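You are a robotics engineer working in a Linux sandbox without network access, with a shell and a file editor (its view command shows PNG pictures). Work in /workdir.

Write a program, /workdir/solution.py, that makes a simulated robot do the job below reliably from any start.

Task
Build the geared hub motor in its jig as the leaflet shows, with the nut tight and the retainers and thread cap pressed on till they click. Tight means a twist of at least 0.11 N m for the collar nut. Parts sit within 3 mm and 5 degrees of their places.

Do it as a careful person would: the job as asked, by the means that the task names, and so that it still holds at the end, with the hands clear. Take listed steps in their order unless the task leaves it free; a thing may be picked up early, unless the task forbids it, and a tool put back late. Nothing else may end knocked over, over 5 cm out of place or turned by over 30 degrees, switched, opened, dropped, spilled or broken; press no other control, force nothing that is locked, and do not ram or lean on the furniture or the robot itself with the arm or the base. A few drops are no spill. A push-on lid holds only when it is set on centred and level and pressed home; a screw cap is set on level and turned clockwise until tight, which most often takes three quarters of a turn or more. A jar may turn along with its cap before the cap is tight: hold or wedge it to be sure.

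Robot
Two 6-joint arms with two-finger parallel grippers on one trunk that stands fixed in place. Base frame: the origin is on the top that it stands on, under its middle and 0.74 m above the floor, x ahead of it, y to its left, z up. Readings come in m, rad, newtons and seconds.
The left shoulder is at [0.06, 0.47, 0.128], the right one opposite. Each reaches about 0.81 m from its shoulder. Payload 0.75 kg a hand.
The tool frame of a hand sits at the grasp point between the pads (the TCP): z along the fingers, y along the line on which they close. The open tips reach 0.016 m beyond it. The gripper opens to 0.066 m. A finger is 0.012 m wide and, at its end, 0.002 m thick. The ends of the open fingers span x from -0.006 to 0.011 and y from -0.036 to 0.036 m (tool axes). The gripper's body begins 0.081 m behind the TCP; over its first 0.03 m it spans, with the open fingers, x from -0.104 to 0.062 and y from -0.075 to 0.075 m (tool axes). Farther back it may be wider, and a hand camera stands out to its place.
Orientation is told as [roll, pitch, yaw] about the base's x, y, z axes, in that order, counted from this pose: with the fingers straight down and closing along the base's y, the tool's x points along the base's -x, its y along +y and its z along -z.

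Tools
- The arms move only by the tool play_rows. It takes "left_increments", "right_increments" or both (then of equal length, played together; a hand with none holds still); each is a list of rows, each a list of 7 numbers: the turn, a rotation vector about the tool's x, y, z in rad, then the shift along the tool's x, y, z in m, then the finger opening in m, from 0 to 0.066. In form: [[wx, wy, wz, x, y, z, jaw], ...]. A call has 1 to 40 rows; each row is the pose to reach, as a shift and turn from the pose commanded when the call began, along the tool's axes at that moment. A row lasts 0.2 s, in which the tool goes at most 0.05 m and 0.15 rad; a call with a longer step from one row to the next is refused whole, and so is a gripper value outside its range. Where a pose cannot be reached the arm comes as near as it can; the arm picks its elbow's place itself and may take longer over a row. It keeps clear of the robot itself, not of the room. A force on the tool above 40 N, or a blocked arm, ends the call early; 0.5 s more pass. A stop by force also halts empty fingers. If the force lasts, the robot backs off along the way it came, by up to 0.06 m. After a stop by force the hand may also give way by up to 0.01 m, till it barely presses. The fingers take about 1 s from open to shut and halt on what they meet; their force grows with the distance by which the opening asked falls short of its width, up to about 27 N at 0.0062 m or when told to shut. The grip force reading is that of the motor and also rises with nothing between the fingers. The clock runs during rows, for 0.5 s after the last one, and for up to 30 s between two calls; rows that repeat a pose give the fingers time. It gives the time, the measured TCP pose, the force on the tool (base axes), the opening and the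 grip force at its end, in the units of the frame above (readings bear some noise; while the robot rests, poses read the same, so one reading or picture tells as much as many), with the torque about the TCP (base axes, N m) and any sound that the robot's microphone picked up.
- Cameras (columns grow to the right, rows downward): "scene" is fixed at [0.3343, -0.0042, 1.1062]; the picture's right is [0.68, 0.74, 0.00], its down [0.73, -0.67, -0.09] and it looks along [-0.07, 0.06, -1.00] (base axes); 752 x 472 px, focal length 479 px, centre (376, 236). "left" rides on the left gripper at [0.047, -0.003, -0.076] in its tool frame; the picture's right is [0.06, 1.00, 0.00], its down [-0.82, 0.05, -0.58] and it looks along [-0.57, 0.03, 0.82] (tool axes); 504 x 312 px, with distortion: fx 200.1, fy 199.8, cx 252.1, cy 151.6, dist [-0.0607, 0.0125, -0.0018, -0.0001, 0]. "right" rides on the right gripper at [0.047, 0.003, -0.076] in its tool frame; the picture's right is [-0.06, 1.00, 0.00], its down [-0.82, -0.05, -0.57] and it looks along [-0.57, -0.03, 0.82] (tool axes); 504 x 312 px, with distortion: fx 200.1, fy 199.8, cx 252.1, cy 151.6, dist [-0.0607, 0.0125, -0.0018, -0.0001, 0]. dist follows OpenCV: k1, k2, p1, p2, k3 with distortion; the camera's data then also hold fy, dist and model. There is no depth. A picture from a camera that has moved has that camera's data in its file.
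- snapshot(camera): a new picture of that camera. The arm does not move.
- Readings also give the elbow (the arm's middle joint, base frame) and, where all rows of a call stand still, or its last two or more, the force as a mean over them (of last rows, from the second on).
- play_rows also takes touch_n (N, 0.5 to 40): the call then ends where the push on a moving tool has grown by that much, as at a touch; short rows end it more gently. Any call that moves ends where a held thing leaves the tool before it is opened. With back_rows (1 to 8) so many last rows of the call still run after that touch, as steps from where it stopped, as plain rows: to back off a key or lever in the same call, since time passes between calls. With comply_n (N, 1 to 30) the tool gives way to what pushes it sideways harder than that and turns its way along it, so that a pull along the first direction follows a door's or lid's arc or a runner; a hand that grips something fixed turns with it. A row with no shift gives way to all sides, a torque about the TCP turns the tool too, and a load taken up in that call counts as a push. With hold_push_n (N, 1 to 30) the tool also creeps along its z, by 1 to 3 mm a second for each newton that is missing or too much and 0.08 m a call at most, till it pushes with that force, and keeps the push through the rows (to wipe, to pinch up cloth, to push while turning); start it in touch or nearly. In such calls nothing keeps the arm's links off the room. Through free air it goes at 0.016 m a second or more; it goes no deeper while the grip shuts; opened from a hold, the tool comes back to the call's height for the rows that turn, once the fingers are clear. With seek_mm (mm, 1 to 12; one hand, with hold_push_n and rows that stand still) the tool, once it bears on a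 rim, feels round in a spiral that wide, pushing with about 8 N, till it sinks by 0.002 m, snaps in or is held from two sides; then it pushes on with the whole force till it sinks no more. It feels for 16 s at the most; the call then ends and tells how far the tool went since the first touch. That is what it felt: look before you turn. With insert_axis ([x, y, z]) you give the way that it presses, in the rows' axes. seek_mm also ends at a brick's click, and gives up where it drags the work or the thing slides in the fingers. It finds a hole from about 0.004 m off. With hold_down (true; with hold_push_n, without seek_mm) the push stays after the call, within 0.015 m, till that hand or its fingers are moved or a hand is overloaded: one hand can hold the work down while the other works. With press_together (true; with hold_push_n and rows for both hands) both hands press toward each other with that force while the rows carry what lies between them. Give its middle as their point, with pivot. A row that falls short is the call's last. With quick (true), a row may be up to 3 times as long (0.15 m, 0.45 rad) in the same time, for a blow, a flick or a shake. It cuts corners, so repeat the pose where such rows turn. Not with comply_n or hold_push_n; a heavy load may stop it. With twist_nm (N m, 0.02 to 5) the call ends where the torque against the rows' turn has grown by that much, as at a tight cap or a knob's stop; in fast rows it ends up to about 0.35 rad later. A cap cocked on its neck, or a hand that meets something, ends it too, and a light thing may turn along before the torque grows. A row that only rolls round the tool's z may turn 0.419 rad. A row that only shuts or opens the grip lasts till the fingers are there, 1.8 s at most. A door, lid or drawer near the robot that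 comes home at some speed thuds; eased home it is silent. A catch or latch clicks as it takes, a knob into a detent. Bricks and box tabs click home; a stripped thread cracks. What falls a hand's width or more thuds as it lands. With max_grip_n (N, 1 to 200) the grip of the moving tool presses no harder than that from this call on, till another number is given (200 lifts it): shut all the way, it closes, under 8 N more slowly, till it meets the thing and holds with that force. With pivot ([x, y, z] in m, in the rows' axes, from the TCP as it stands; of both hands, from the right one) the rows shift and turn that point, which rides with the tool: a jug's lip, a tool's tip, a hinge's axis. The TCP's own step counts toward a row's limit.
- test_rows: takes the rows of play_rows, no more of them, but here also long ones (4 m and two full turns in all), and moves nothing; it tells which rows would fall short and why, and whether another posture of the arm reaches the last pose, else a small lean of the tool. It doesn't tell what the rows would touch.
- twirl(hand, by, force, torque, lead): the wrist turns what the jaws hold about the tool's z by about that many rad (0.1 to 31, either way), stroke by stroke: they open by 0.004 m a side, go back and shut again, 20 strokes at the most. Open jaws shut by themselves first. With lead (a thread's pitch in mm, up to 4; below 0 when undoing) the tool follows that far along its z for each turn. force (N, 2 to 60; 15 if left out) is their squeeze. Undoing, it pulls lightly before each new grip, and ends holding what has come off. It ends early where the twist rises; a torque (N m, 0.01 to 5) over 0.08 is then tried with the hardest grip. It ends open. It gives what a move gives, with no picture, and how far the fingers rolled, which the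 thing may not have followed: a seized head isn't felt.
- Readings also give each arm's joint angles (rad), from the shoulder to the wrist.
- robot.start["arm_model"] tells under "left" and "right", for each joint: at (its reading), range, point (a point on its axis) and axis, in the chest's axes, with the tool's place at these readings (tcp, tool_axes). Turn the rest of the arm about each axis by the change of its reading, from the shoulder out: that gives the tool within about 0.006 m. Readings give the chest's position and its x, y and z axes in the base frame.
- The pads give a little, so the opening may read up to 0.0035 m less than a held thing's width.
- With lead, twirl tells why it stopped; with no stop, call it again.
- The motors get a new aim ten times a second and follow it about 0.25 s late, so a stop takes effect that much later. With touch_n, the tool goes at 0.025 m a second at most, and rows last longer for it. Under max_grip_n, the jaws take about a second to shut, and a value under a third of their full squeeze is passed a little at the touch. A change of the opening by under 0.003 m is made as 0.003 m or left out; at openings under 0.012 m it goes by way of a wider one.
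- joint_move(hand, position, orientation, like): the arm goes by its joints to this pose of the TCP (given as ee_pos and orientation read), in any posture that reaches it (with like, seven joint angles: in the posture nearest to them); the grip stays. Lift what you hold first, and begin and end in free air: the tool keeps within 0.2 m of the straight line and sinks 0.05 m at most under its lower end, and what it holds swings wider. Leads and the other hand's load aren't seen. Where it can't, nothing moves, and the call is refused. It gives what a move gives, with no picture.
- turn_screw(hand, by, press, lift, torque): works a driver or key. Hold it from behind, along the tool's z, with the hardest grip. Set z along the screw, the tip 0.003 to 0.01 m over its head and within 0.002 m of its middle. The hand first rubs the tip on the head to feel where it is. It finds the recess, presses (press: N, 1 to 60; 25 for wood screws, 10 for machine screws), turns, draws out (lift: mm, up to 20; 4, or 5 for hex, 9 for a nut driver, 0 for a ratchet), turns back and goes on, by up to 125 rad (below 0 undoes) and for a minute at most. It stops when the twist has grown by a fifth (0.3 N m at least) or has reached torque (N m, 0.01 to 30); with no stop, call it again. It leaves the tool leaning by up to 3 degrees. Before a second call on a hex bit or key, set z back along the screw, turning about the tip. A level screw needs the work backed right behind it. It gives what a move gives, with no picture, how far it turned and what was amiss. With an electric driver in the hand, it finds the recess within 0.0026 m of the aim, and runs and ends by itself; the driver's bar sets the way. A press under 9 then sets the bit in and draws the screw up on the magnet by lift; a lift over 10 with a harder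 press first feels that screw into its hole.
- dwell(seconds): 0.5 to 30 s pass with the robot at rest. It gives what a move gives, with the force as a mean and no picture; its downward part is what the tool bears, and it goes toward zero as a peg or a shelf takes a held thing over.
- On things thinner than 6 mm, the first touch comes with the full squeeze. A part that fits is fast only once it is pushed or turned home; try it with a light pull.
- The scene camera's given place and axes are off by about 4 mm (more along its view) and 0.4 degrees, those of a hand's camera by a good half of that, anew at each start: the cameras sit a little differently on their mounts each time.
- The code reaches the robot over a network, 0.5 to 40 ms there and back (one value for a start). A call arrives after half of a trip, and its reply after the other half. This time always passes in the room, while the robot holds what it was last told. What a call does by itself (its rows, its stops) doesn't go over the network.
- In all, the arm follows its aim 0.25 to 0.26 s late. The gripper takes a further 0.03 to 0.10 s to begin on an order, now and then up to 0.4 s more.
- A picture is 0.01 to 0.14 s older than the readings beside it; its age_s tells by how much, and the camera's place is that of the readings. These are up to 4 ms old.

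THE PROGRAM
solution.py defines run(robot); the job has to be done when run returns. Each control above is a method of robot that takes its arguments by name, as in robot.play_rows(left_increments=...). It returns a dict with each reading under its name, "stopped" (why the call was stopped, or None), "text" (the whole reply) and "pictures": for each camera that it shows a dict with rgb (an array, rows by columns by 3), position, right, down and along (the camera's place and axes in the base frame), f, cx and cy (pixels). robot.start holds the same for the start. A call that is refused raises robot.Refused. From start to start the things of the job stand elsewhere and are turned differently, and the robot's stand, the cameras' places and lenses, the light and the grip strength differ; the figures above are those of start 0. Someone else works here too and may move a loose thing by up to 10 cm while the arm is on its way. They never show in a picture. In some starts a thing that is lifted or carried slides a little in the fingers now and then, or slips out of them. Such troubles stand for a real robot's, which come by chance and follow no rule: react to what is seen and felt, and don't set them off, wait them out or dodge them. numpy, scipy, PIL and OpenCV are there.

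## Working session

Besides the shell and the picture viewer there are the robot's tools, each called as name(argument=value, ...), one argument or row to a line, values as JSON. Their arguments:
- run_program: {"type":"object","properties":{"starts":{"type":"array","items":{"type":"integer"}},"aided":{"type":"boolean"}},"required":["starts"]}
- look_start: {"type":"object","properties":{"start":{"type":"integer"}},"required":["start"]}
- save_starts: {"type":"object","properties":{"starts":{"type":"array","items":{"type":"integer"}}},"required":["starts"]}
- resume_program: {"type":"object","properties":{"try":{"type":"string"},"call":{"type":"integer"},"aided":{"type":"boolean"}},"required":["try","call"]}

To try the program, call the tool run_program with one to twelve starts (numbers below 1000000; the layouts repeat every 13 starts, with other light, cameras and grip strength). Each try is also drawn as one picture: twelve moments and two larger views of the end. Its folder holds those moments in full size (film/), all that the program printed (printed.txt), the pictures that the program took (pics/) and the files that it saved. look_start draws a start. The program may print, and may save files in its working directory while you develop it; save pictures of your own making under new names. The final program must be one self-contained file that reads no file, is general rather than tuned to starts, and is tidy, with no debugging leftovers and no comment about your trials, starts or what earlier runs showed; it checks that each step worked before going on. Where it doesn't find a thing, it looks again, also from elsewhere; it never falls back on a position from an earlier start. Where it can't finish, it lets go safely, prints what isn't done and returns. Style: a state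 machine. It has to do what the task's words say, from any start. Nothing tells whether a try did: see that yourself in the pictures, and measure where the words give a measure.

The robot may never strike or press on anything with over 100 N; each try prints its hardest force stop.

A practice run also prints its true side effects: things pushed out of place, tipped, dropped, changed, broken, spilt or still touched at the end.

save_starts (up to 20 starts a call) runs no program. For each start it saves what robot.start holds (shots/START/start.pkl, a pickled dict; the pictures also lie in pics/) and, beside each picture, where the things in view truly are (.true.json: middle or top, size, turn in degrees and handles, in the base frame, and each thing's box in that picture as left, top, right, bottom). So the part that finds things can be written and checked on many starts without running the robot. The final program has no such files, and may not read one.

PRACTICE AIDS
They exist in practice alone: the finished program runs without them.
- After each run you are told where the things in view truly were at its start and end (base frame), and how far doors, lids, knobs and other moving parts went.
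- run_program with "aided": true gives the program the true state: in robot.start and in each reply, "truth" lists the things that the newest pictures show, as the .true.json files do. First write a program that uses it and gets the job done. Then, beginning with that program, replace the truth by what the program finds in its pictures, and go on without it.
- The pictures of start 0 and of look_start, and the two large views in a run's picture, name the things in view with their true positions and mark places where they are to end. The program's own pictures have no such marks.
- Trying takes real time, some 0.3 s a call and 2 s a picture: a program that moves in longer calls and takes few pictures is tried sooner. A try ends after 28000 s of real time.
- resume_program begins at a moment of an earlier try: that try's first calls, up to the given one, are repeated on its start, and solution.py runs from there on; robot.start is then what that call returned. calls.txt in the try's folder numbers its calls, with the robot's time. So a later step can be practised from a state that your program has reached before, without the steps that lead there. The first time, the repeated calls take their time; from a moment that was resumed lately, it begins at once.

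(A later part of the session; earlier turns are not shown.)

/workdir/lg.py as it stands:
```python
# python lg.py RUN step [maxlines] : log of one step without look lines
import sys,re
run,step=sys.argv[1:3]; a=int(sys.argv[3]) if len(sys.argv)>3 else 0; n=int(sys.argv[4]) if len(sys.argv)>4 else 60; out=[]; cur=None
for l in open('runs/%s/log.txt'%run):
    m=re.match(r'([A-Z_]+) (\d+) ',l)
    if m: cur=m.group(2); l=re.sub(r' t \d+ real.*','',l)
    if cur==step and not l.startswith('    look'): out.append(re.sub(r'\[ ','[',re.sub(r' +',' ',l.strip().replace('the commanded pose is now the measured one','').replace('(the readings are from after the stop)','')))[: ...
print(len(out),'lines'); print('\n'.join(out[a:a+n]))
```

```bash
cd /workdir
cp -r src src_068; python lg.py 068_start6 1 | grep -v "^look" | cut -c1-150 | head -110
```

```text
179 lines
CHOOSE 1 bearing call 104
plan right to drive cover m4.5 at [155. -162. 0.] lean -0 twist -13 -> -1
REACH 1 bearing call 104
fit bearing s0.99 at [155.2 -161.5 0. ] d [-0.1 0.1 0. ] [0. 0. 0.] tilt 0.0 ERR [0.1 0.2 0. ] tilt 0
GRASP 1 bearing call 107
108 tip [1.5 1.4 16.7] F [0.3 0.3 1.6] T -0.03 w 45.9
109 tip [0.9 0.2 16.5] F [0.8 -0.3 1.1] T 0.01 w 45.9
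110 tip [-0.8 0.5 4.6] F [0.2 0.1 0.7] T 0.00 w 45.9
111 tip [-1.7 -0.2 3.9] F [0.7 1.2 3. ] T 0.05 w 30.7
fit bearing s0.81 at [154.2 -161. 0. ] d [-1. 0.4 0. ] [0. 0. 0.] tilt 0.0 ERR [0.1 -0.4 0. ] tilt 0
113 tip [-0.8 -2.2 43.7] F [-0.2 1.2 -2.6] T -0.01 w 30.7
CARRY 1 bearing call 113
fit bearing s0.82 at [154.3 -162.4 39.7] d [0.1 -0.1 -0. ] [-0.3 -0.2 -0. ] tilt 0.5 ERR [0.2 0.2 -0.3] tilt 0
fit bearing s0.70 at [155.2 -160.8 37. ] d [1. 1.5 1.3] [3.2 -1.7 -0. ] tilt 3.7 ERR [0.9 1.5 -3. ] tilt 0
ALIGN 1 bearing call 116
fit bearing s0.65 at [169. -10.7 69.6] d [-0.3 -1.1 -0.6] [-2.8 0.6 0. ] tilt 2.8 ERR [-0.9 -0.9 1.6] tilt 1
fit bearing s0.64 at [169.3 -8.9 66.6] d [0.1 0.6 0.4] [0.2 0.2 0. ] tilt 0.4 ERR [-0.6 0.6 -1.4] tilt 1
118 part [-0.2 0.1 60.5] tilt 0.1 F [1.2 5.5 -1.5] T 0.00 w 30.7
INSERT 1 bearing call 118
119 part [-0.1 -0.2 58.7] tilt 0.1 F [0.5 0.2 1. ] T 0.04 w 30.7
120 part [-0.5 -0.1 57. ] tilt 0.1 F [-1.6 -6.3 2.9] T 0.00 w 30.7
121 part [-0.5 -0.1 56.9] tilt 0.1 F [-1.1 -1.8 7.3] T 0.06 w 30.7
122 part [-0.5 -0.1 56.9] tilt 0.1 F [-1.6 -4.4 5.9] T -0.01 w 30.7
123 part [-0.8 -0.5 61.9] tilt 0.6 F [0.1 0.6 -4.8] T -0.04 w 30.7
ALIGN 1 bearing call 123
fit bearing s0.62 at [169.6 -9.9 62.1] d [0. -0. -0.2] [0.1 -0.1 0. ] tilt 0.4 ERR [-0.3 -1.4 1.1] tilt 3
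fit bearing s0.59 at [170. -8.1 59.2] d [0.4 1.8 1. ] [2.9 -0.6 -0. ] tilt 2.5 ERR [-0. 0.2 -1.8] tilt 3
fit bearing s0.62 at [169.8 -8.7 60.3] d [0.3 1.2 -1.9] [2.3 -0.4 -0. ] tilt 1.9 ERR [-0.1 -0.3 -0.7] tilt 3
125 part [0.1 0.3 60.5] tilt 0.0 F [0.7 4.5 -1.5] T -0.01 w 30.7
INSERT 1 bearing call 125
126 part [-0.2 0.3 56.8] tilt 0.0 F [-1. -6.1 11.4] T -0.03 w 30.7
127 part [-0.1 0.1 55.7] tilt 0.0 F [-1.2 -2.1 11.1] T 0.03 w 30.7
128 part [-0.2 0.1 55.7] tilt 0.0 F [-1.1 -4.4 12.8] T 0.01 w 30.7
129 part [-0.1 0.1 55.7] tilt 0.0 F [-1.6 -2.6 11.6] T 0.04 w 30.7
130 part [-0.1 0.1 55.8] tilt 0.1 F [-1.2 -5.1 10.4] T 0.01 w 30.7
131 part [-0.6 -0.4 54.7] tilt 0.0 F [-1.6 -3.2 10.6] T 0.00 w 30.7
RELEASE 1 bearing call 131
132 tip [-0.6 -0.9 59.7] F [-0.4 -0.9 -0.9] T 0.00 w 30.7
133 tip [-0.6 -0.9 59.7] F [-0.1 0.4 -0.6] T 0.00 w 45.9
134 tip [-0.9 1.4 73. ] F [0.1 0.9 -2.5] T 0.03 w 45.9
CHECK 1 bearing call 134
fit bearing s0.69 at [169.9 -9.7 53.1] d [-0.1 -0.2 -1.6] [3.6 -0.6 0. ] tilt 3.7 ERR [-0.1 -0.5 0.1] tilt 11
fit bearing s0.86 at [170.1 -8.7 52.9] d [0.2 1. -0.2] [5.7 -0.7 -0. ] tilt 9.4 ERR [0. -0.1 -0.2] tilt 11
PRESS 1 bearing call 138
139 tip [2.2 -7.8 101.1] F [-1.8 -3. -0.4] T -0.01 w 18.9
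140 tip [0.2 -1. 77.7] F [0.6 0.4 1.1] T -0.01 w 18.9
142 tip [-0.5 -1.1 66.4] F [0.1 0.7 2.4] T 0.01 w 18.9
143 tip [-0.3 -0.9 65.3] F [-0.1 0.4 10.9] T -0.02 w 18.3
144 tip [-0.4 -0.9 65.2] F [0.2 1.3 11.9] T 0.01 w 18.3
145 tip [-0.4 -1.2 65.3] F [-0.8 -2.3 5.7] T 0.01 w 18.9
146 tip [-0.4 -1.1 65.3] F [-1.1 -3.9 10.6] T -0.01 w 18.6
147 tip [-0.4 -1. 65.2] F [0.2 1.9 14.2] T -0.02 w 18.6
148 tip [-0.4 -1.1 65.2] F [0.1 -0.5 16.3] T 0.00 w 18.6
149 tip [-0.4 -1.2 65.2] F [-0.2 -2.5 13.9] T -0.01 w 18.9
150 tip [-0.5 -1.6 65.4] F [-1.4 -0.1 18.1] T -0.06 w 19.2
151 tip [-0.5 -1.4 65.4] F [0.2 -1.9 18.4] T 0.02 w 19.2
152 tip [-0.5 -1.4 65.4] F [-0.6 -1.9 20.9] T -0.05 w 19.2
153 tip [-0.2 -1. 65.3] F [0. -1.3 27. ] T 0.02 w 18.3
154 tip [-0.1 -1.1 65.4] F [-1. -2.5 4.5] T 0.01 w 18.6
155 tip [-0.7 -1.3 77.2] F [0.2 0.9 -3. ] T -0.01 w 18.9
```

```bash
cd /workdir && ls && md5sum solution.py v/final_064.py && diff -rq src src_064; wc -l src/* src_064/*
```

```text
build.py
cam.py
dev.py
devlib.py
ed.py
ev.py
exp
fing.py
fing2.py
fit1.py
hf.py
kin.py
lg.py
lib0.py
mv.py
pics
prof.py
prof2.py
prof3.py
refine.py
rf.py
runs
setshape.py
sfm.py
shots
sl.py
solution.py
src
src_044
src_047
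src_048
src_050
src_052
src_056
src_061
src_063
src_064
src_067
src_068
src_old
start0
t1.py
t10.py
t11.py
t12.py
t13.py
t14.py
t15.py
t16.py
t17.py
t18.py
t19.py
t2.py
t20.py
t21.py
t22.py
t23.py
t24.py
t25.py
t26.py
t27.py
t28.py
t29.py
t3.py
t30.py
t31.py
t32.py
t33.py
t34.py
t35.py
t36.py
t37.py
t38.py
t39.py
t4.py
t40.py
t41.py
t42.py
t43.py
t44.py
t45.py
t46.py
t47.py
t48.py
t49.py
t5.py
t50.py
t51.py
t52.py
t53.py
t54.py
t55.py
t56.py
t57.py
t57b.py
t58.py
t59.py
t6.py
t60.py
t61.py
t62.py
t63.py
t64.py
t65.py
t66.py
t67.py
t68.py
t69.py
t7.py
t70.py
t71.py
t72.py
t73.py
t74.py
t75.py
t76.py
t77.py
t78.py
t79.py
t8.py
t80.py
t81.py
t82.py
t83.py
t84.py
t85.py
t86.py
t87.py
t88.py
t89.py
t9.py
t90.py
tf.py
tools.py
tp.py
v
vp.py
c1a9f912d91b9cb06e6d8af549ba8509  solution.py
34851592ab24b416976dce5d49e1161f  v/final_064.py
Files src/37_find.py and src_064/37_find.py differ
Files src/40_space.py and src_064/40_space.py differ
Files src/60_job.py and src_064/60_job.py differ
Files src/70_cell.py and src_064/70_cell.py differ
Files src/80_plan.py and src_064/80_plan.py differ
Files src/90_machine.py and src_064/90_machine.py differ
   185 src/10_geometry.py
   239 src/20_model.py
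   175 src/30_edges.py
   108 src/35_shapes.py
   180 src/37_find.py
    96 src/40_space.py
   380 src/50_arm.py
   173 src/60_job.py
   326 src/70_cell.py
   257 src/80_plan.py
   499 src/90_machine.py
   185 src_064/10_geometry.py
   239 src_064/20_model.py
   175 src_064/30_edges.py
   108 src_064/35_shapes.py
   126 src_064/37_find.py
    96 src_064/40_space.py
   380 src_064/50_arm.py
   167 src_064/60_job.py
   327 src_064/70_cell.py
   232 src_064/80_plan.py
   479 src_064/90_machine.py
  5132 total
```

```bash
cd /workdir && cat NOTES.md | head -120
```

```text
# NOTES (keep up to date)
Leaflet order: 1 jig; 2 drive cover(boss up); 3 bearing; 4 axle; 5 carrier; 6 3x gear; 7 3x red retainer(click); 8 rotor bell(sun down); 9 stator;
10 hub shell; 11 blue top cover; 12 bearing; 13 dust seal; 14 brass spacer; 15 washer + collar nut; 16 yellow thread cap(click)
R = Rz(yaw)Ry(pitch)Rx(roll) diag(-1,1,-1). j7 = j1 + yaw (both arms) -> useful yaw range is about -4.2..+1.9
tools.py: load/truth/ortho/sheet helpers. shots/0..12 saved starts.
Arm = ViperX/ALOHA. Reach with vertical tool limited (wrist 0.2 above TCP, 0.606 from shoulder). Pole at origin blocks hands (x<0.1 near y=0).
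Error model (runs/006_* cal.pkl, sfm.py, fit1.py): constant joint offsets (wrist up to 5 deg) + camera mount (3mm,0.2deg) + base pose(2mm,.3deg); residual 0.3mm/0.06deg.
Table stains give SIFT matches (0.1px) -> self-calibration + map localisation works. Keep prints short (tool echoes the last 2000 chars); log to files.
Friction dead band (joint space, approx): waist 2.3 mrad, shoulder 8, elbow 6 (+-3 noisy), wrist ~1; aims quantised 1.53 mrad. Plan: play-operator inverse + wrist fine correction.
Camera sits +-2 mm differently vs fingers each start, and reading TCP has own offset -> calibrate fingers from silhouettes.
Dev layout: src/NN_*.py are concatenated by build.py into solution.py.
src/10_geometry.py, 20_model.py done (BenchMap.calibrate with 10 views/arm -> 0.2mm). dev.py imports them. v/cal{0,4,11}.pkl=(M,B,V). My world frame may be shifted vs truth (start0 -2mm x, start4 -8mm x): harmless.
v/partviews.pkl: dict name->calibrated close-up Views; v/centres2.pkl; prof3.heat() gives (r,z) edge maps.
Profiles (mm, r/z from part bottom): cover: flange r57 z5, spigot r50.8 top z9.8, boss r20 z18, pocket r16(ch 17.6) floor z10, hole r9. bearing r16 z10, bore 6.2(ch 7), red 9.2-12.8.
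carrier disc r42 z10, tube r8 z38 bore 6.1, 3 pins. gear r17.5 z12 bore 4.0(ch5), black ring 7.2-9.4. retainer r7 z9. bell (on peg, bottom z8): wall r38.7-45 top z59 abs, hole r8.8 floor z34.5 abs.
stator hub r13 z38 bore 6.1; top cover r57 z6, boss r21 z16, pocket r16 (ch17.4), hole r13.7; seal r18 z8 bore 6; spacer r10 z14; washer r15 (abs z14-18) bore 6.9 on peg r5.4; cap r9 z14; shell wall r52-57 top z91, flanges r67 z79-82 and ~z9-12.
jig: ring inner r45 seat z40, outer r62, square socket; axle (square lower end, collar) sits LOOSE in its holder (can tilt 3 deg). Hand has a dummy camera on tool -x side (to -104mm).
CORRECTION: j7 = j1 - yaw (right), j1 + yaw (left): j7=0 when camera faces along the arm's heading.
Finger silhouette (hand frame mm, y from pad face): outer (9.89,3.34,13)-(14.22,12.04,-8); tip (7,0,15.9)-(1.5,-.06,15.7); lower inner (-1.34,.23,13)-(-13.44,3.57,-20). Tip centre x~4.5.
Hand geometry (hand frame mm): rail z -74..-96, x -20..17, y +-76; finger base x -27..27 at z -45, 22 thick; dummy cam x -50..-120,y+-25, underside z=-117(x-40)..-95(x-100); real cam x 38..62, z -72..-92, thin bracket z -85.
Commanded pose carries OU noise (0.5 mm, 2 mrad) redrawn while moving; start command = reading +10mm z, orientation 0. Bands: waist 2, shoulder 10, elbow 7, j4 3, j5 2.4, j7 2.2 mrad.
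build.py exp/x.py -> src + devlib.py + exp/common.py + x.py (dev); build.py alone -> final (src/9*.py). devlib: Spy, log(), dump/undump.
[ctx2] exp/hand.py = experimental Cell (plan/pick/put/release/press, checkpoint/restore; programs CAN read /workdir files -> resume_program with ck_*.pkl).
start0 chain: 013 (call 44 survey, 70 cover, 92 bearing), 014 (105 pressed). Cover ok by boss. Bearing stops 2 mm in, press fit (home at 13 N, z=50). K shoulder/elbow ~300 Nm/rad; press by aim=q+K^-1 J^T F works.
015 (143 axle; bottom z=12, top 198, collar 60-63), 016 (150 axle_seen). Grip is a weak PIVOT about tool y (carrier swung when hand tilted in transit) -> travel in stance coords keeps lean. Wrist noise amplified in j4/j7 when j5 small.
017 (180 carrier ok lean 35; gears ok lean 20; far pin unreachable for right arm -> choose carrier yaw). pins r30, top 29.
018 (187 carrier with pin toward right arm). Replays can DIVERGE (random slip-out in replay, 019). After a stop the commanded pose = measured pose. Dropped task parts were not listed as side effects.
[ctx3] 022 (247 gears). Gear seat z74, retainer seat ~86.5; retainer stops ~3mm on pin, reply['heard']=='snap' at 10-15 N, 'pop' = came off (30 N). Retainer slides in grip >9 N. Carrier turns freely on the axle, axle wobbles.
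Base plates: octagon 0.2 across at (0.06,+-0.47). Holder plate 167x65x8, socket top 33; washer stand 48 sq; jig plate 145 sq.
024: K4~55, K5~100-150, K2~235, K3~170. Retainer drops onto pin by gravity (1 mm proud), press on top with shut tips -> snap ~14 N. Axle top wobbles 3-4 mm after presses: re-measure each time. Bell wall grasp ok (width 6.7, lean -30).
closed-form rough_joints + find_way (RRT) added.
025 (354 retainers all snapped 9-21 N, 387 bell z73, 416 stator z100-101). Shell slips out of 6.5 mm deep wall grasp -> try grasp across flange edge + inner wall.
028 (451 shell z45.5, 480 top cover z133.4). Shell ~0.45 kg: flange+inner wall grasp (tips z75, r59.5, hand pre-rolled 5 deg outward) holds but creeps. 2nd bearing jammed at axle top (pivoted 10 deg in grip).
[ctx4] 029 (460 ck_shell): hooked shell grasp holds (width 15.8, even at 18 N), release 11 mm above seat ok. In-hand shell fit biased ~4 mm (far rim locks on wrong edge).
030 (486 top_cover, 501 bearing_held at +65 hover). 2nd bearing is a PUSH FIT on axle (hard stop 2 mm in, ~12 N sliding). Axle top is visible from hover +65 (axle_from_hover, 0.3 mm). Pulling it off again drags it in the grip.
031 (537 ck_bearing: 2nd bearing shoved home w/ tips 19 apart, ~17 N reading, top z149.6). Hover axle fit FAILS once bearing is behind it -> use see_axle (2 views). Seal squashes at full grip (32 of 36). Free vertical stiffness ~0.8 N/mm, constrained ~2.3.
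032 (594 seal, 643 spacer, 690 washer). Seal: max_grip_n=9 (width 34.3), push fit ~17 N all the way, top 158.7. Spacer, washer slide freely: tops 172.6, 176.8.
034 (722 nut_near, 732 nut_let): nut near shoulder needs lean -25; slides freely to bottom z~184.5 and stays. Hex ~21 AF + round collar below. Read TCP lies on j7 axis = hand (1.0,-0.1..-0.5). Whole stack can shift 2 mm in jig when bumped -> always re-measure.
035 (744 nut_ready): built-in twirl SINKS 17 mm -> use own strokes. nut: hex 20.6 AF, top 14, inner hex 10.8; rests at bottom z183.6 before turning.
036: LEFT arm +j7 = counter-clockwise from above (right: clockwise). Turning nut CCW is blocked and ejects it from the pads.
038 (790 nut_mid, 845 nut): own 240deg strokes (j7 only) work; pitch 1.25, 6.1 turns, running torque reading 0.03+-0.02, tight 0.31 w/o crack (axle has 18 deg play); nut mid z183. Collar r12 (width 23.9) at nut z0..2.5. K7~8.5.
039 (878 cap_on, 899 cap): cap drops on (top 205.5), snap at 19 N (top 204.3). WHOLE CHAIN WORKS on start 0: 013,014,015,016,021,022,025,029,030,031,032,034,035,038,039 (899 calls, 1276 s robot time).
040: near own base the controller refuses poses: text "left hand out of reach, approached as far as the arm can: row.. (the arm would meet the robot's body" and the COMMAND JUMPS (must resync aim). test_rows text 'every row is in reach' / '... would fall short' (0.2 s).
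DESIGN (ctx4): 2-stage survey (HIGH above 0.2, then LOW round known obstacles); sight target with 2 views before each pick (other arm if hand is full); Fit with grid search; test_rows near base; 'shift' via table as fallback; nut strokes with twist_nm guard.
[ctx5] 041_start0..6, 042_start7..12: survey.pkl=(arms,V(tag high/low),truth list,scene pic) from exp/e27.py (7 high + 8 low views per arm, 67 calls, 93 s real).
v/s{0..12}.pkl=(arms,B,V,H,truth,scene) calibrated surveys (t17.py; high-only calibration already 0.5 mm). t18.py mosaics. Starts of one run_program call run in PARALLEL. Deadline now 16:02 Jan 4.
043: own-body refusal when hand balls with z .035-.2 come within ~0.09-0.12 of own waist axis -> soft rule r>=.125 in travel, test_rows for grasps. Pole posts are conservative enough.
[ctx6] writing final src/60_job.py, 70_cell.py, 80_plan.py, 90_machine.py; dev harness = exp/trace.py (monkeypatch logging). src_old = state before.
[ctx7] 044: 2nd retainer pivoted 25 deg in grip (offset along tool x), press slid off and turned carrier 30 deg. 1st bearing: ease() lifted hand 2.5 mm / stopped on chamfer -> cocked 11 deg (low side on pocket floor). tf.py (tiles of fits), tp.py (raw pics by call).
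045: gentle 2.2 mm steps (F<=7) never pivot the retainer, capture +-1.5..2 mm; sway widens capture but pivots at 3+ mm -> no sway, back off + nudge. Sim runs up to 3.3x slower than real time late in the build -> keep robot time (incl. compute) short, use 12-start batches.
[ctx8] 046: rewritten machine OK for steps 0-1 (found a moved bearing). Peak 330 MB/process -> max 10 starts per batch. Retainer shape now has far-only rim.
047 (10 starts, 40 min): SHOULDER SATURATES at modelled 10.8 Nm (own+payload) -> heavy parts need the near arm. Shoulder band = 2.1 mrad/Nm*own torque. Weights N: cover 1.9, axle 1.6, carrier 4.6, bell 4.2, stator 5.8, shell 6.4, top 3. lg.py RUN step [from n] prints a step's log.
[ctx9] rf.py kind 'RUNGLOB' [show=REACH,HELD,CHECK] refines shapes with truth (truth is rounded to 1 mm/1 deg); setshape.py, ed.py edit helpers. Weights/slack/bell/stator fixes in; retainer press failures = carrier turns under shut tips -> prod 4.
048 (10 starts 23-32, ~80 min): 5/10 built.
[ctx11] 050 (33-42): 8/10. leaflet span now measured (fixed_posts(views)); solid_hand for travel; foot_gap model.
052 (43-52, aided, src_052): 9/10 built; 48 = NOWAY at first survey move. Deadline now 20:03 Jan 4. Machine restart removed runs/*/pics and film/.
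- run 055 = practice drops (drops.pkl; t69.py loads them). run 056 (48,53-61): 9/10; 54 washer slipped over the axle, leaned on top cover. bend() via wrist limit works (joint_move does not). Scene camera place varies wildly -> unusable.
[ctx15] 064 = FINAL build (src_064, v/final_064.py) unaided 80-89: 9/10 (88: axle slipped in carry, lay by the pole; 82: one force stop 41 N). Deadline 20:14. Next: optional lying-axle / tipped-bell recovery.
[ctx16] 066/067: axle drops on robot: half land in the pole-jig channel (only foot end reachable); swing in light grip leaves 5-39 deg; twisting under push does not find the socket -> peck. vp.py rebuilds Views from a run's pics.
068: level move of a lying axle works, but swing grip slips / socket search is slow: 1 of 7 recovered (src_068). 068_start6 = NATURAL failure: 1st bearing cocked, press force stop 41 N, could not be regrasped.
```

```bash
cd /workdir && cp v/final_064.py solution.py && diff -rq src src_068; rm -rf src && cp -r src_064 src && cat src/90_machine.py
```

```text
# ---------------------------------------------------------------- the state machine

class State(enum.Enum):
    SURVEY = enum.auto()
    CHOOSE = enum.auto()
    SEARCH = enum.auto()
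    INSPECT = enum.auto()
    REACH = enum.auto()
    GRASP = enum.auto()
    CARRY = enum.auto()
    ALIGN = enum.auto()
    INSERT = enum.auto()
    RELEASE = enum.auto()
    CHECK = enum.auto()
    PRESS = enum.auto()
    TIGHTEN = enum.auto()
    SET_ASIDE = enum.auto()
    REVIEW = enum.auto()
    RECOVER = enum.auto()
    FINISH = enum.auto()


# How often a state may be entered for one step.
PATIENCE = {State.SURVEY: 3, State.CHOOSE: 30, State.SEARCH: 9, State.ALIGN: 36, State.INSERT: 22, State.PRESS: 7, State.TIGHTEN: 4}
USUAL_PATIENCE = 14
# What is tried when a part will not go in: a shift (mm) and a turn (degrees). After each round it is set aside and taken anew.
NUDGES = [(0, 0, 0), (0, 0, 0), (1.2, 0, 5), (-1.2, 0, -5), (0, 1.2, 10), (0, -1.2, -10),
          (0, 0, 0), (0, 0, 0), (1.7, 1.7, 15), (-1.7, -1.7, -15), (1.7, -1.7, 3), (-1.7, 1.7, -3)]
ROUND = 6
LIGHT_PUSH, FIRM_PUSH, HARD_PUSH = 4.5, 13, 27
SEAT_TOLERANCE, TILT_TOLERANCE, PRESSABLE_TILT = 2.2 * MM, 4 * DEG, 16 * DEG
STROKE = 240 * DEG
# Setbacks, and what a fit raises where its pictures show too little.
TROUBLES = (Setback, ValueError, IndexError, cv2.error)


class Builder:
    """Takes the steps of the leaflet in their order. Each state is a method that returns the next one."""

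    def __init__(self, robot):
        self.robot = robot
        self.cell = Cell(robot)
        self.planner = Planner(self.cell)
        self.state, self.done, self.trouble, self.abandoned = State.SURVEY, 0, None, False
        self.begin_step()

    def begin_step(self):
        self.visits = dict.fromkeys(State, 0)
        self.plan, self.lost, self.leads, self.touched, self.fastened = None, None, [], False, False
        self.searches, self.misses, self.nudges, self.unseen, self.height = 0, 0, 0, 0, 0.0
        self.planner.barred.clear()
        for arm in self.cell.arms.values():
            arm.sounds.clear()

    def run(self):
        while self.state is not State.FINISH:
            self.visits[self.state] += 1
            if self.visits[self.state] > PATIENCE.get(self.state, USUAL_PATIENCE):
                self.state = self.give_up()
                continue
            try:
                self.state = getattr(self, self.state.name.lower())()
            except (*TROUBLES, self.robot.Refused) as trouble:
                self.state, self.trouble = State.RECOVER, str(trouble)
        self.finish()

    @property
    def step(self):
        return STEPS[self.done]

    @property
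    def arm(self):
        return self.plan.arm

    @property
    def part(self):
        return self.plan.part

    @property
    def seat(self):
        return self.plan.seat

    # ---- finding the parts

    def survey(self):
        """Look over the bench from above, then from lower down between the things, and learn the arms' errors on the way."""
        cell = self.cell
        shift = np.array([0.015, 0, 0.01]) * (self.visits[State.SURVEY] - 1)
        for arm in cell.arms.values():
            arm.bend()
        views = cell.sweep(HIGH_VIEWS, shift)
        cell.calibrate(views)
        cell.take_stock(views)
        if not {"axle", "bell", "shell"} & set(cell.missing()):
            views += cell.sweep(LOW_VIEWS, shift)
            cell.calibrate(views)
            cell.take_stock(views)
        return State.SURVEY if {"jig", "axle", "bell", "shell"} & set(cell.missing()) else State.CHOOSE

    def choose(self):
        """Plan the next step. A part that lies astray or out of reach first goes to a better place."""
        if self.abandoned or self.done == len(STEPS):
            return State.FINISH
        step = self.step
        if step.kind in self.cell.missing():
            return State.INSPECT if self.leads else State.SEARCH
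        astray, loose = (self.cell.having(step.kind, status) for status in (Status.ASTRAY, Status.LOOSE))
        for self.planner.slack in (1.0, 0.2):
            self.plan = (None if astray else self.planner.direct(step)) or self.planner.detour(step, (astray + loose)[0])
            if self.plan:
                return State.REACH
        return self.lose((astray + loose)[0], "lies where no arm can take it")

    def search(self):
        """Look for a missing part: round the place where it was last seen, then all over the bench."""
        cell, kind = self.cell, self.step.kind
        self.searches += 1
        point = (self.lost or cell.having("jig")[0]).pose.p * [1, 1, 0.4]
        if self.searches % 3 == 1:
            self.leads = cell.leads(kind, cell.sight(point, 0.27, count=3), point, point[:2] - 0.18, point[:2] + 0.18)
        else:
            stations = LOW_VIEWS if self.searches % 2 else HIGH_VIEWS
            self.leads = cell.leads(kind, cell.sweep(stations, np.array([0.005, 0, 0]) * self.searches), point)
        return State.CHOOSE

    def inspect(self):
        """Look closely at what may be the missing part. The longer it has been missing, the less is asked."""
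        cell, part = self.cell, self.leads.pop(0)
        part.home = part.home or self.lost and self.lost.home
        cell.admit(part)
        support = cell.confirm(part, cell.sight(part.middle, 0.13 + part.shape.radius + part.shape.height / 2, count=3))
        if support < (0.58 if part.status is Status.ASTRAY and part.shape.radius < SMALL else 0.33) * 0.92 ** self.searches:
            cell.dismiss(part)
        return State.CHOOSE

    def lose(self, part, how="was not where it should be"):
        self.cell.dismiss(part)
        self.trouble, self.lost, self.plan = f"the {part.kind} {how}", part, None
        self.leads, self.searches, self.misses = [], 0, 0
        return State.SEARCH

    # ---- taking a part

    def reach(self):
        """Bring the open hand over the part, and see whether it is still there."""
        arm, part, grasp = self.arm, self.part, self.plan.grasp
        self.cell.make_way_for(arm)
        arm.jaw = opening(part.kind)
        arm.travel(grasp.moved(self.planner.lift(part) * (UP - at_height(grasp.R[:, 2], 0))), self.cell.posts())
        fit = self.cell.fit_standing(part, [self.cell.look(arm)])
        if fit.support < LEAST_SUPPORT:
            return self.lose(part)
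        part.pose = fit.pose
        if part.status is Status.LOOSE:
            part.home = upright(fit.pose.p, yaw_of(fit.pose))
        if strides(grasp, self.plan.grasp, 5 * MM, 8 * DEG) > 1:
            return State.CHOOSE
        for further in (0, 2 * MM, 4 * MM):
            grasp = self.plan.grasp.moved(further * heading(arm.bearing(part.pose.p)))
            if arm.may_go(*(self.over(grasp, by) for by in np.linspace(self.planner.lift(part), 0, 5))):
                self.plan.held = grasp.inverse() @ part.stand
                return State.GRASP
        self.planner.barred += [self.plan.grasp] * 2
        return State.CHOOSE

    def over(self, pose, by):
        """Where the hand goes to from a grip: a part on a peg or in a seat has to rise straight."""
        return self.arm.over(pose, by) if self.part.pose.p[2] < 4 * MM else raised(pose, by)

    def grasp(self):
        """Take the part, a little deeper after each miss, and lift it."""
        arm, part, grip = self.arm, self.part, GRIPS[self.part.kind]
        goal = raised(self.plan.grasp, -0.7 * MM * self.misses)
        above = self.over(goal, np.max(part.posts(), 0)[2] - goal.apply(TIP)[2] + 7 * MM)
        arm.line(above)
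        arm.settle(above, across=1.5 * MM, tries=2)
        arm.line(goal, 0.006)
        if arm.pose.p[2] - goal.p[2] > 4.5 * MM:
            raise Setback(f"the fingers met something on their way to the {part.kind}")
        arm.settle(goal, across=1 * MM, height=1 * MM, tries=5)
        arm.grip(0.0, grip.force)
        if not self.holding():
            self.misses += 1
            raise Setback(f"the fingers did not get the {part.kind}")
        view = self.cell.look(arm)
        self.cell.follow([part], [view], standing_freedom(part, 2 * MM))
        hold = (view.pose @ arm.model.fingers).inverse() @ part.pose
        if not grip.offset:
            hold.p[1] -= hold.apply(UP * grip.height * MM)[1]
        lifted, arm.slack.weight = self.over(arm.pose, self.planner.lift(part)), grip.weight
        arm.line(lifted, 0.008)
        if lifted.p[2] - arm.pose.p[2] > 14 * MM:
            arm.line(goal, 0.008, learn=False)
            raise Setback(f"the {part.kind} would not come free")
        self.plan.held, part.status, self.touched = hold, Status.HELD, False
        return State.CARRY

    def holding(self):
        return self.arm.jaw == 0 and abs(self.arm.width - GRIPS[self.part.kind].width * MM) < 4 * MM

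    def carried(self):
        """Where the part is, as far as the hand can tell."""
        return self.arm.pose @ self.plan.hold

    def look_at_hold(self):
        """Measure how the part sits in the fingers."""
        arm, part = self.arm, self.part
        if not self.holding():
            raise Setback(f"the {part.kind} has left the fingers")
        view = self.cell.look(arm)
        hand = view.pose @ arm.model.fingers
        part.pose = hand @ self.plan.held
        fit = self.cell.fit_held(part, hand, view, self.touched)
        if fit.support > LEAST_SUPPORT:
            part.pose, self.plan.held = fit.pose, hand.inverse() @ fit.pose
        arm.load = load_balls(part.shape, self.plan.held)
        return view

    # ---- fitting a part

    def carry(self):
        self.look_at_hold()
        if not self.planner.turn_anew(self.plan):
            self.trouble = f"the {self.part.kind} cannot be fitted as it is held"
            return State.SET_ASIDE
        self.height = self.seat.step.entry * MM
        self.arm.travel(self.plan.hand(self.height + HOVER), self.cell.posts(), 0.7)
        return State.ALIGN

    def nudged(self, z):
        x, y, twist = NUDGES[self.nudges % len(NUDGES)]
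        return self.plan.hand(z, twist * DEG).moved(np.array([x, y, 0]) * MM)

    def align(self):
        """Bring the part level and centred just over where it has to go in."""
        arm, view = self.arm, self.look_at_hold()
        if self.seat.base.kind == "carrier" and self.nudges:
            self.cell.follow_carrier([view], 0.5)
        if self.seat.miss(self.carried().p) > 6 * MM and self.height < self.seat.step.entry * MM - 1 * MM:
            arm.rise(self.seat.step.entry * MM + HOVER - self.carried().p[2])
            self.height = self.seat.step.entry * MM
        near = self.nudged(self.height + 3.5 * MM)
        if tilt_of(self.seat.pose.inverse() @ self.carried()) > 4 * DEG and self.visits[State.ALIGN] % 3:
            arm.line(raised(near, 6 * MM), 0.005)
            return State.ALIGN
        arm.line(near, 0.004)
        arm.settle(near, self.plan.hold.p, tries=4)
        return State.INSERT

    def insert(self):
        """Feel the part into its opening with a light push, then take it down more firmly and in longer steps."""
        arm, step, point = self.arm, self.seat.step, self.plan.hold.p
        started = (step.started + 0.1 * (self.nudges % ROUND)) * MM
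        firm, self.touched = min(FIRM_PUSH, GRIPS[step.kind].force / 2), True
        for floor, stride, most in ((max(started - 0.8 * MM, self.height - 3 * MM), GENTLE_STRIDE, LIGHT_PUSH),
                                    (self.height - 8 * MM, GENTLE_STRIDE, firm), (0, 8 * MM, firm)):
            arm.feed(self.nudged, point, max(floor, step.let_go * MM), stride, most)
            z = self.carried().p[2]
            if z > floor + 0.8 * MM:
                break
        if z < started:
            return State.RELEASE
        self.trouble = f"the {step.kind} would not go in"
        self.height = min(z, step.entry * MM)
        arm.line(self.nudged(self.height + 9 * MM), 0.004, learn=False)
        return self.try_again(State.ALIGN)

    def try_again(self, state):
        self.nudges += 1
        return state if self.nudges % ROUND else State.SET_ASIDE

    def release(self):
        arm, part, seat = self.arm, self.part, self.seat
        held = self.carried()
        if seat.step.base == "bench":
            part.pose, part.status = upright(at_height(held.p, seat.pose.p[2]), yaw_of(held)), Status.LOOSE
        else:
            part.pose, part.status = seat.at(held.p[2]) @ upright((0, 0, 0), yaw_of(held) - yaw_of(seat.pose)), Status.FITTED
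        self.unseen = 0
        arm.ease()
        arm.unload(opening(part.kind))
        arm.line(self.plan.hand(seat.step.entry * MM + HOVER), 0.012, learn=False)
        if tilt_of(self.plan.slant) > TILT_TOLERANCE:
            self.lose(part, "would not stand upright")
            self.leads = [part]
            return State.INSPECT
        return State.CHECK if part.status is Status.FITTED else State.REVIEW

    def look_at_work(self, low, high):
        """Views of the work between two heights; the axle and the carrier are followed in them."""
        cell = self.cell
        middle = at_height(cell.having("jig")[0].pose.p, (low + high) / 2)
        views = cell.sight(middle, 0.135 + high - middle[2], self.arm, 2 + 2 * self.unseen)
        if self.step.kind != "axle":
            cell.follow_axle(views)
        if self.step.base == "carrier":
            cell.follow_carrier(views)
        return views

    def review(self):
        """See anew where the seat is, before a part that was set aside is tried again."""
        views = self.look_at_work(self.step.entry * MM, self.step.entry * MM)
        if self.step.base not in ("axle", "carrier"):
            self.cell.follow(self.cell.having(self.step.base, Status.FITTED), views, freedom([1 * MM, 1 * MM, 0]))
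        return State.CHOOSE

    def check(self):
        """See how the part sits, and what it still needs."""
        step, part, seat = self.step, self.part, self.seat
        self.fastened |= any("snap" in sound for arm in self.cell.arms.values() for sound in arm.sounds)
        secured = self.fastened or step.fastening in (Fastening.NONE, Fastening.PUSH)
        left_at, yaw = max(part.pose.p[2], step.seat * MM), yaw_of(part.pose)
        top = (step.seat * MM if part.kind == "shell" else left_at) + part.shape.height
        axle_next = secured and any(later.base == "axle" for later in STEPS[self.done + 1:][:1])
        views = self.look_at_work(top, max(top, AXLE_TOP * MM * axle_next))
        heights = np.linspace(step.seat * MM, left_at, int((left_at - step.seat * MM) / 0.005 + 1.7))
        fit = self.cell.fit_seated(part, [seat.at(z) @ upright((0, 0, 0), yaw - yaw_of(seat.pose)) for z in heights], views)
        if fit.support < LEAST_SUPPORT:
            self.unseen += 1
            return State.CHECK if self.unseen < 2 else self.lose(part)
        part.pose, self.trouble = fit.pose, f"the {part.kind} would not go home"
        tilt = tilt_of(fit.pose) - 0.6 * MM / part.shape.radius
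        levelled = step.fastening is Fastening.PUSH and self.visits[State.PRESS] < 3
        if not self.fastened and (seat.miss(fit.pose.p) > 4 * MM or tilt > (PRESSABLE_TILT if levelled else TILT_TOLERANCE)):
            part.status = Status.ASTRAY
            return State.CHOOSE
        if step.fastening is Fastening.THREAD and not secured:
            return State.TIGHTEN
        if not secured or fit.pose.p[2] > step.seat * MM + SEAT_TOLERANCE or (levelled and tilt > TILT_TOLERANCE):
            return State.PRESS
        home = at_height(fit.pose.p, step.seat * MM)
        part.pose = Pose(home, fit.pose.R) if part.kind == "axle" else upright(home, yaw_of(fit.pose))
        self.done, self.trouble = self.done + 1, None
        self.begin_step()
        return State.CHOOSE

    def press(self):
        """Push the part home with the fingertips."""
        step, part = self.step, self.part
        top, floor = part.top, step.seat * MM + part.shape.height
        clear = max(top[2] + 0.015, step.entry * MM + HOVER)
        arm, hold = self.planner.prod(part, floor, clear)

        def track(z):
            return Pose(at_height(top, z)) @ hold.inverse()

        self.plan.arm = arm
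        self.cell.make_way_for(arm)
        arm.grip(GRIPS[part.kind].prod * MM)
        arm.travel(track(clear), self.cell.posts())
        self.cell.look(arm)
        arm.line(track(top[2] + 4 * MM), 0.005)
        arm.settle(track(top[2] + 4 * MM), hold.p)
        most = HARD_PUSH + 3 * (self.visits[State.PRESS] > 1)
        arm.feed(track, hold.p, floor, 4 * MM, most, most if step.fastening is Fastening.CLICK else FIRM_PUSH)
        part.pose = raised(part.pose, min(arm.pose.apply(hold.p)[2] - top[2], 0))
        arm.ease()
        arm.line(track(clear), 0.012, learn=False)
        return State.CHECK

    def tighten(self):
        """Turn the nut down stroke by stroke with an upright hand, until the twist says that it is tight."""
        nut, seat = self.part, self.step.seat * MM
        arm = self.plan.arm = self.planner.wrench(nut)
        self.cell.make_way_for(arm)
        arm.jaw = opening("nut")
        azimuth = arm.bearing(nut.top) + STROKE / 2
        azimuth += wrap(yaw_of(nut.pose) - azimuth, 60 * DEG)
        arm.travel(hand_at(at_height(nut.top, AXLE_TOP * MM + 0.016), attitude(azimuth), NUT_AXIS), self.cell.posts())
        self.cell.follow([nut], [self.cell.look(arm)], freedom([1 * MM, 1 * MM, 0.5 * MM], [0, 0, 12 * DEG]))
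        azimuth += wrap(yaw_of(nut.pose) - azimuth, 60 * DEG)
        for stroke in range(13):
            goal = hand_at(nut.pose.p + UP * 5.5 * MM, attitude(azimuth), NUT_AXIS)
            if stroke == 0:
                arm.line(goal, 0.005)
            arm.settle(goal, NUT_AXIS, across=1 * MM, height=1.2 * MM)
            arm.grip(0.0)
            if not self.holding():
                raise Setback("the fingers did not get the nut by its flats")
            turned = self.stroke(nut.pose.p[2] - seat > 3 * MM)
            z = max(seat, nut.pose.p[2] - THREAD_PITCH * turned / (2 * np.pi))
            nut.pose = upright(at_height(nut.pose.p, z), yaw_of(nut.pose) - turned)
            arm.grip(opening("nut"))
            if self.fastened:
                break
            azimuth += wrap(yaw_of(nut.pose) - azimuth, 60 * DEG)
            arm.spin(-turned)
        arm.rise(0.035)
        return State.CHECK

    def stroke(self, running_free):
        """One clockwise stroke; the steps get shorter as the twist grows."""
        arm, turned, twist = self.arm, 0.0, 0.0
        while turned < STROKE - 1 * DEG or twist > 0.1 and turned < STROKE + 30 * DEG:
            by = (6 if twist > 0.1 else 120 if running_free else 20) * DEG
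            arm.spin(by)
            turned, twist = turned + by, arm.torque[2]
            if twist > TIGHT:
                arm.play([arm.aim] * 4)
                if arm.torque[2] > TIGHT - 0.02:
                    self.fastened = True
                    arm.spin(-2 * DEG)
                    break
        return turned

    # ---- when something goes wrong

    def guided(self):
        """Whether the held part is on the way into its seat."""
        point = self.carried().p
        return self.seat.miss(point) < 6 * MM and point[2] < self.seat.step.entry * MM + 2 * HOVER

    def set_aside(self):
        """Take the held part to the bench, which sets it level again."""
        if self.guided():
            self.arm.line(self.plan.hand(self.seat.step.entry * MM + HOVER), 0.008, learn=False)
        self.part.pose = self.carried()
        self.plan = self.planner.detour(self.step, self.part, self.plan) or self.plan
        return State.CARRY

    def recover(self):
        """Back off, and go on from what the hand has."""
        if self.plan is None:
            return State.CHOOSE if self.cell.having("jig") else State.SURVEY
        arm, part = self.arm, self.part
        if part.status is not Status.HELD:
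            if arm.jaw == 0:
                arm.unload(opening(part.kind))
            arm.line(self.over(arm.pose, 0.03), 0.01, learn=False)
            if part.status is Status.FITTED:
                return State.CHECK
            self.planner.barred.append(self.plan.grasp)
            return State.CHOOSE if self.misses < 3 else self.lose(part)
        part.pose, guided, self.touched = self.carried(), self.guided(), True
        if self.holding():
            self.height = min(part.pose.p[2], self.seat.step.entry * MM)
            arm.rise(0.01)
            return self.try_again(State.ALIGN if guided else State.CARRY)
        if guided:
            return State.RELEASE
        arm.unload(opening(part.kind))
        arm.rise(0.02)
        return self.lose(part, "slipped out of the fingers")

    def give_up(self):
        """End the work; a part that is still held is first taken to the bench."""
        self.trouble = self.trouble or f"too many tries to {self.state.name.lower()}"
        if self.abandoned or not self.cell.having(self.step.kind, Status.HELD):
            return State.FINISH
        self.abandoned, self.visits = True, dict.fromkeys(State, 0)
        return State.SET_ASIDE

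    def let_go(self):
        """Lower the held part until it bears on something, and open the hand."""
        arm, start = self.arm, self.carried()
        arm.feed(lambda z: raised(start, z - start.p[2]) @ self.plan.hold.inverse(), self.plan.hold.p, 0.0, 6 * MM, LIGHT_PUSH)
        self.part.pose, self.part.status = self.carried(), Status.ASTRAY
        arm.ease()
        arm.unload(opening(self.part.kind))
        arm.rise(0.04)

    def finish(self):
        """Clear the hands away, and say what is not done."""
        chores = [functools.partial(self.cell.park, arm) for arm in sorted(self.cell.arms.values(), key=lambda arm: abs(arm.pose.p[1]))]
        for chore in [self.let_go] * any(part.status is Status.HELD for part in self.cell.parts) + chores:
            try:
                chore()
            except (*TROUBLES, self.robot.Refused) as trouble:
                print(f"While clearing the hands away, {trouble}.")
        if self.done < len(STEPS):
            print(f"Stopped: {self.trouble}. Not fitted: {', '.join(step.kind for step in STEPS[self.done:])}.")
        else:
            print("The hub motor is built.")


def run(robot):
    Builder(robot).run()
```

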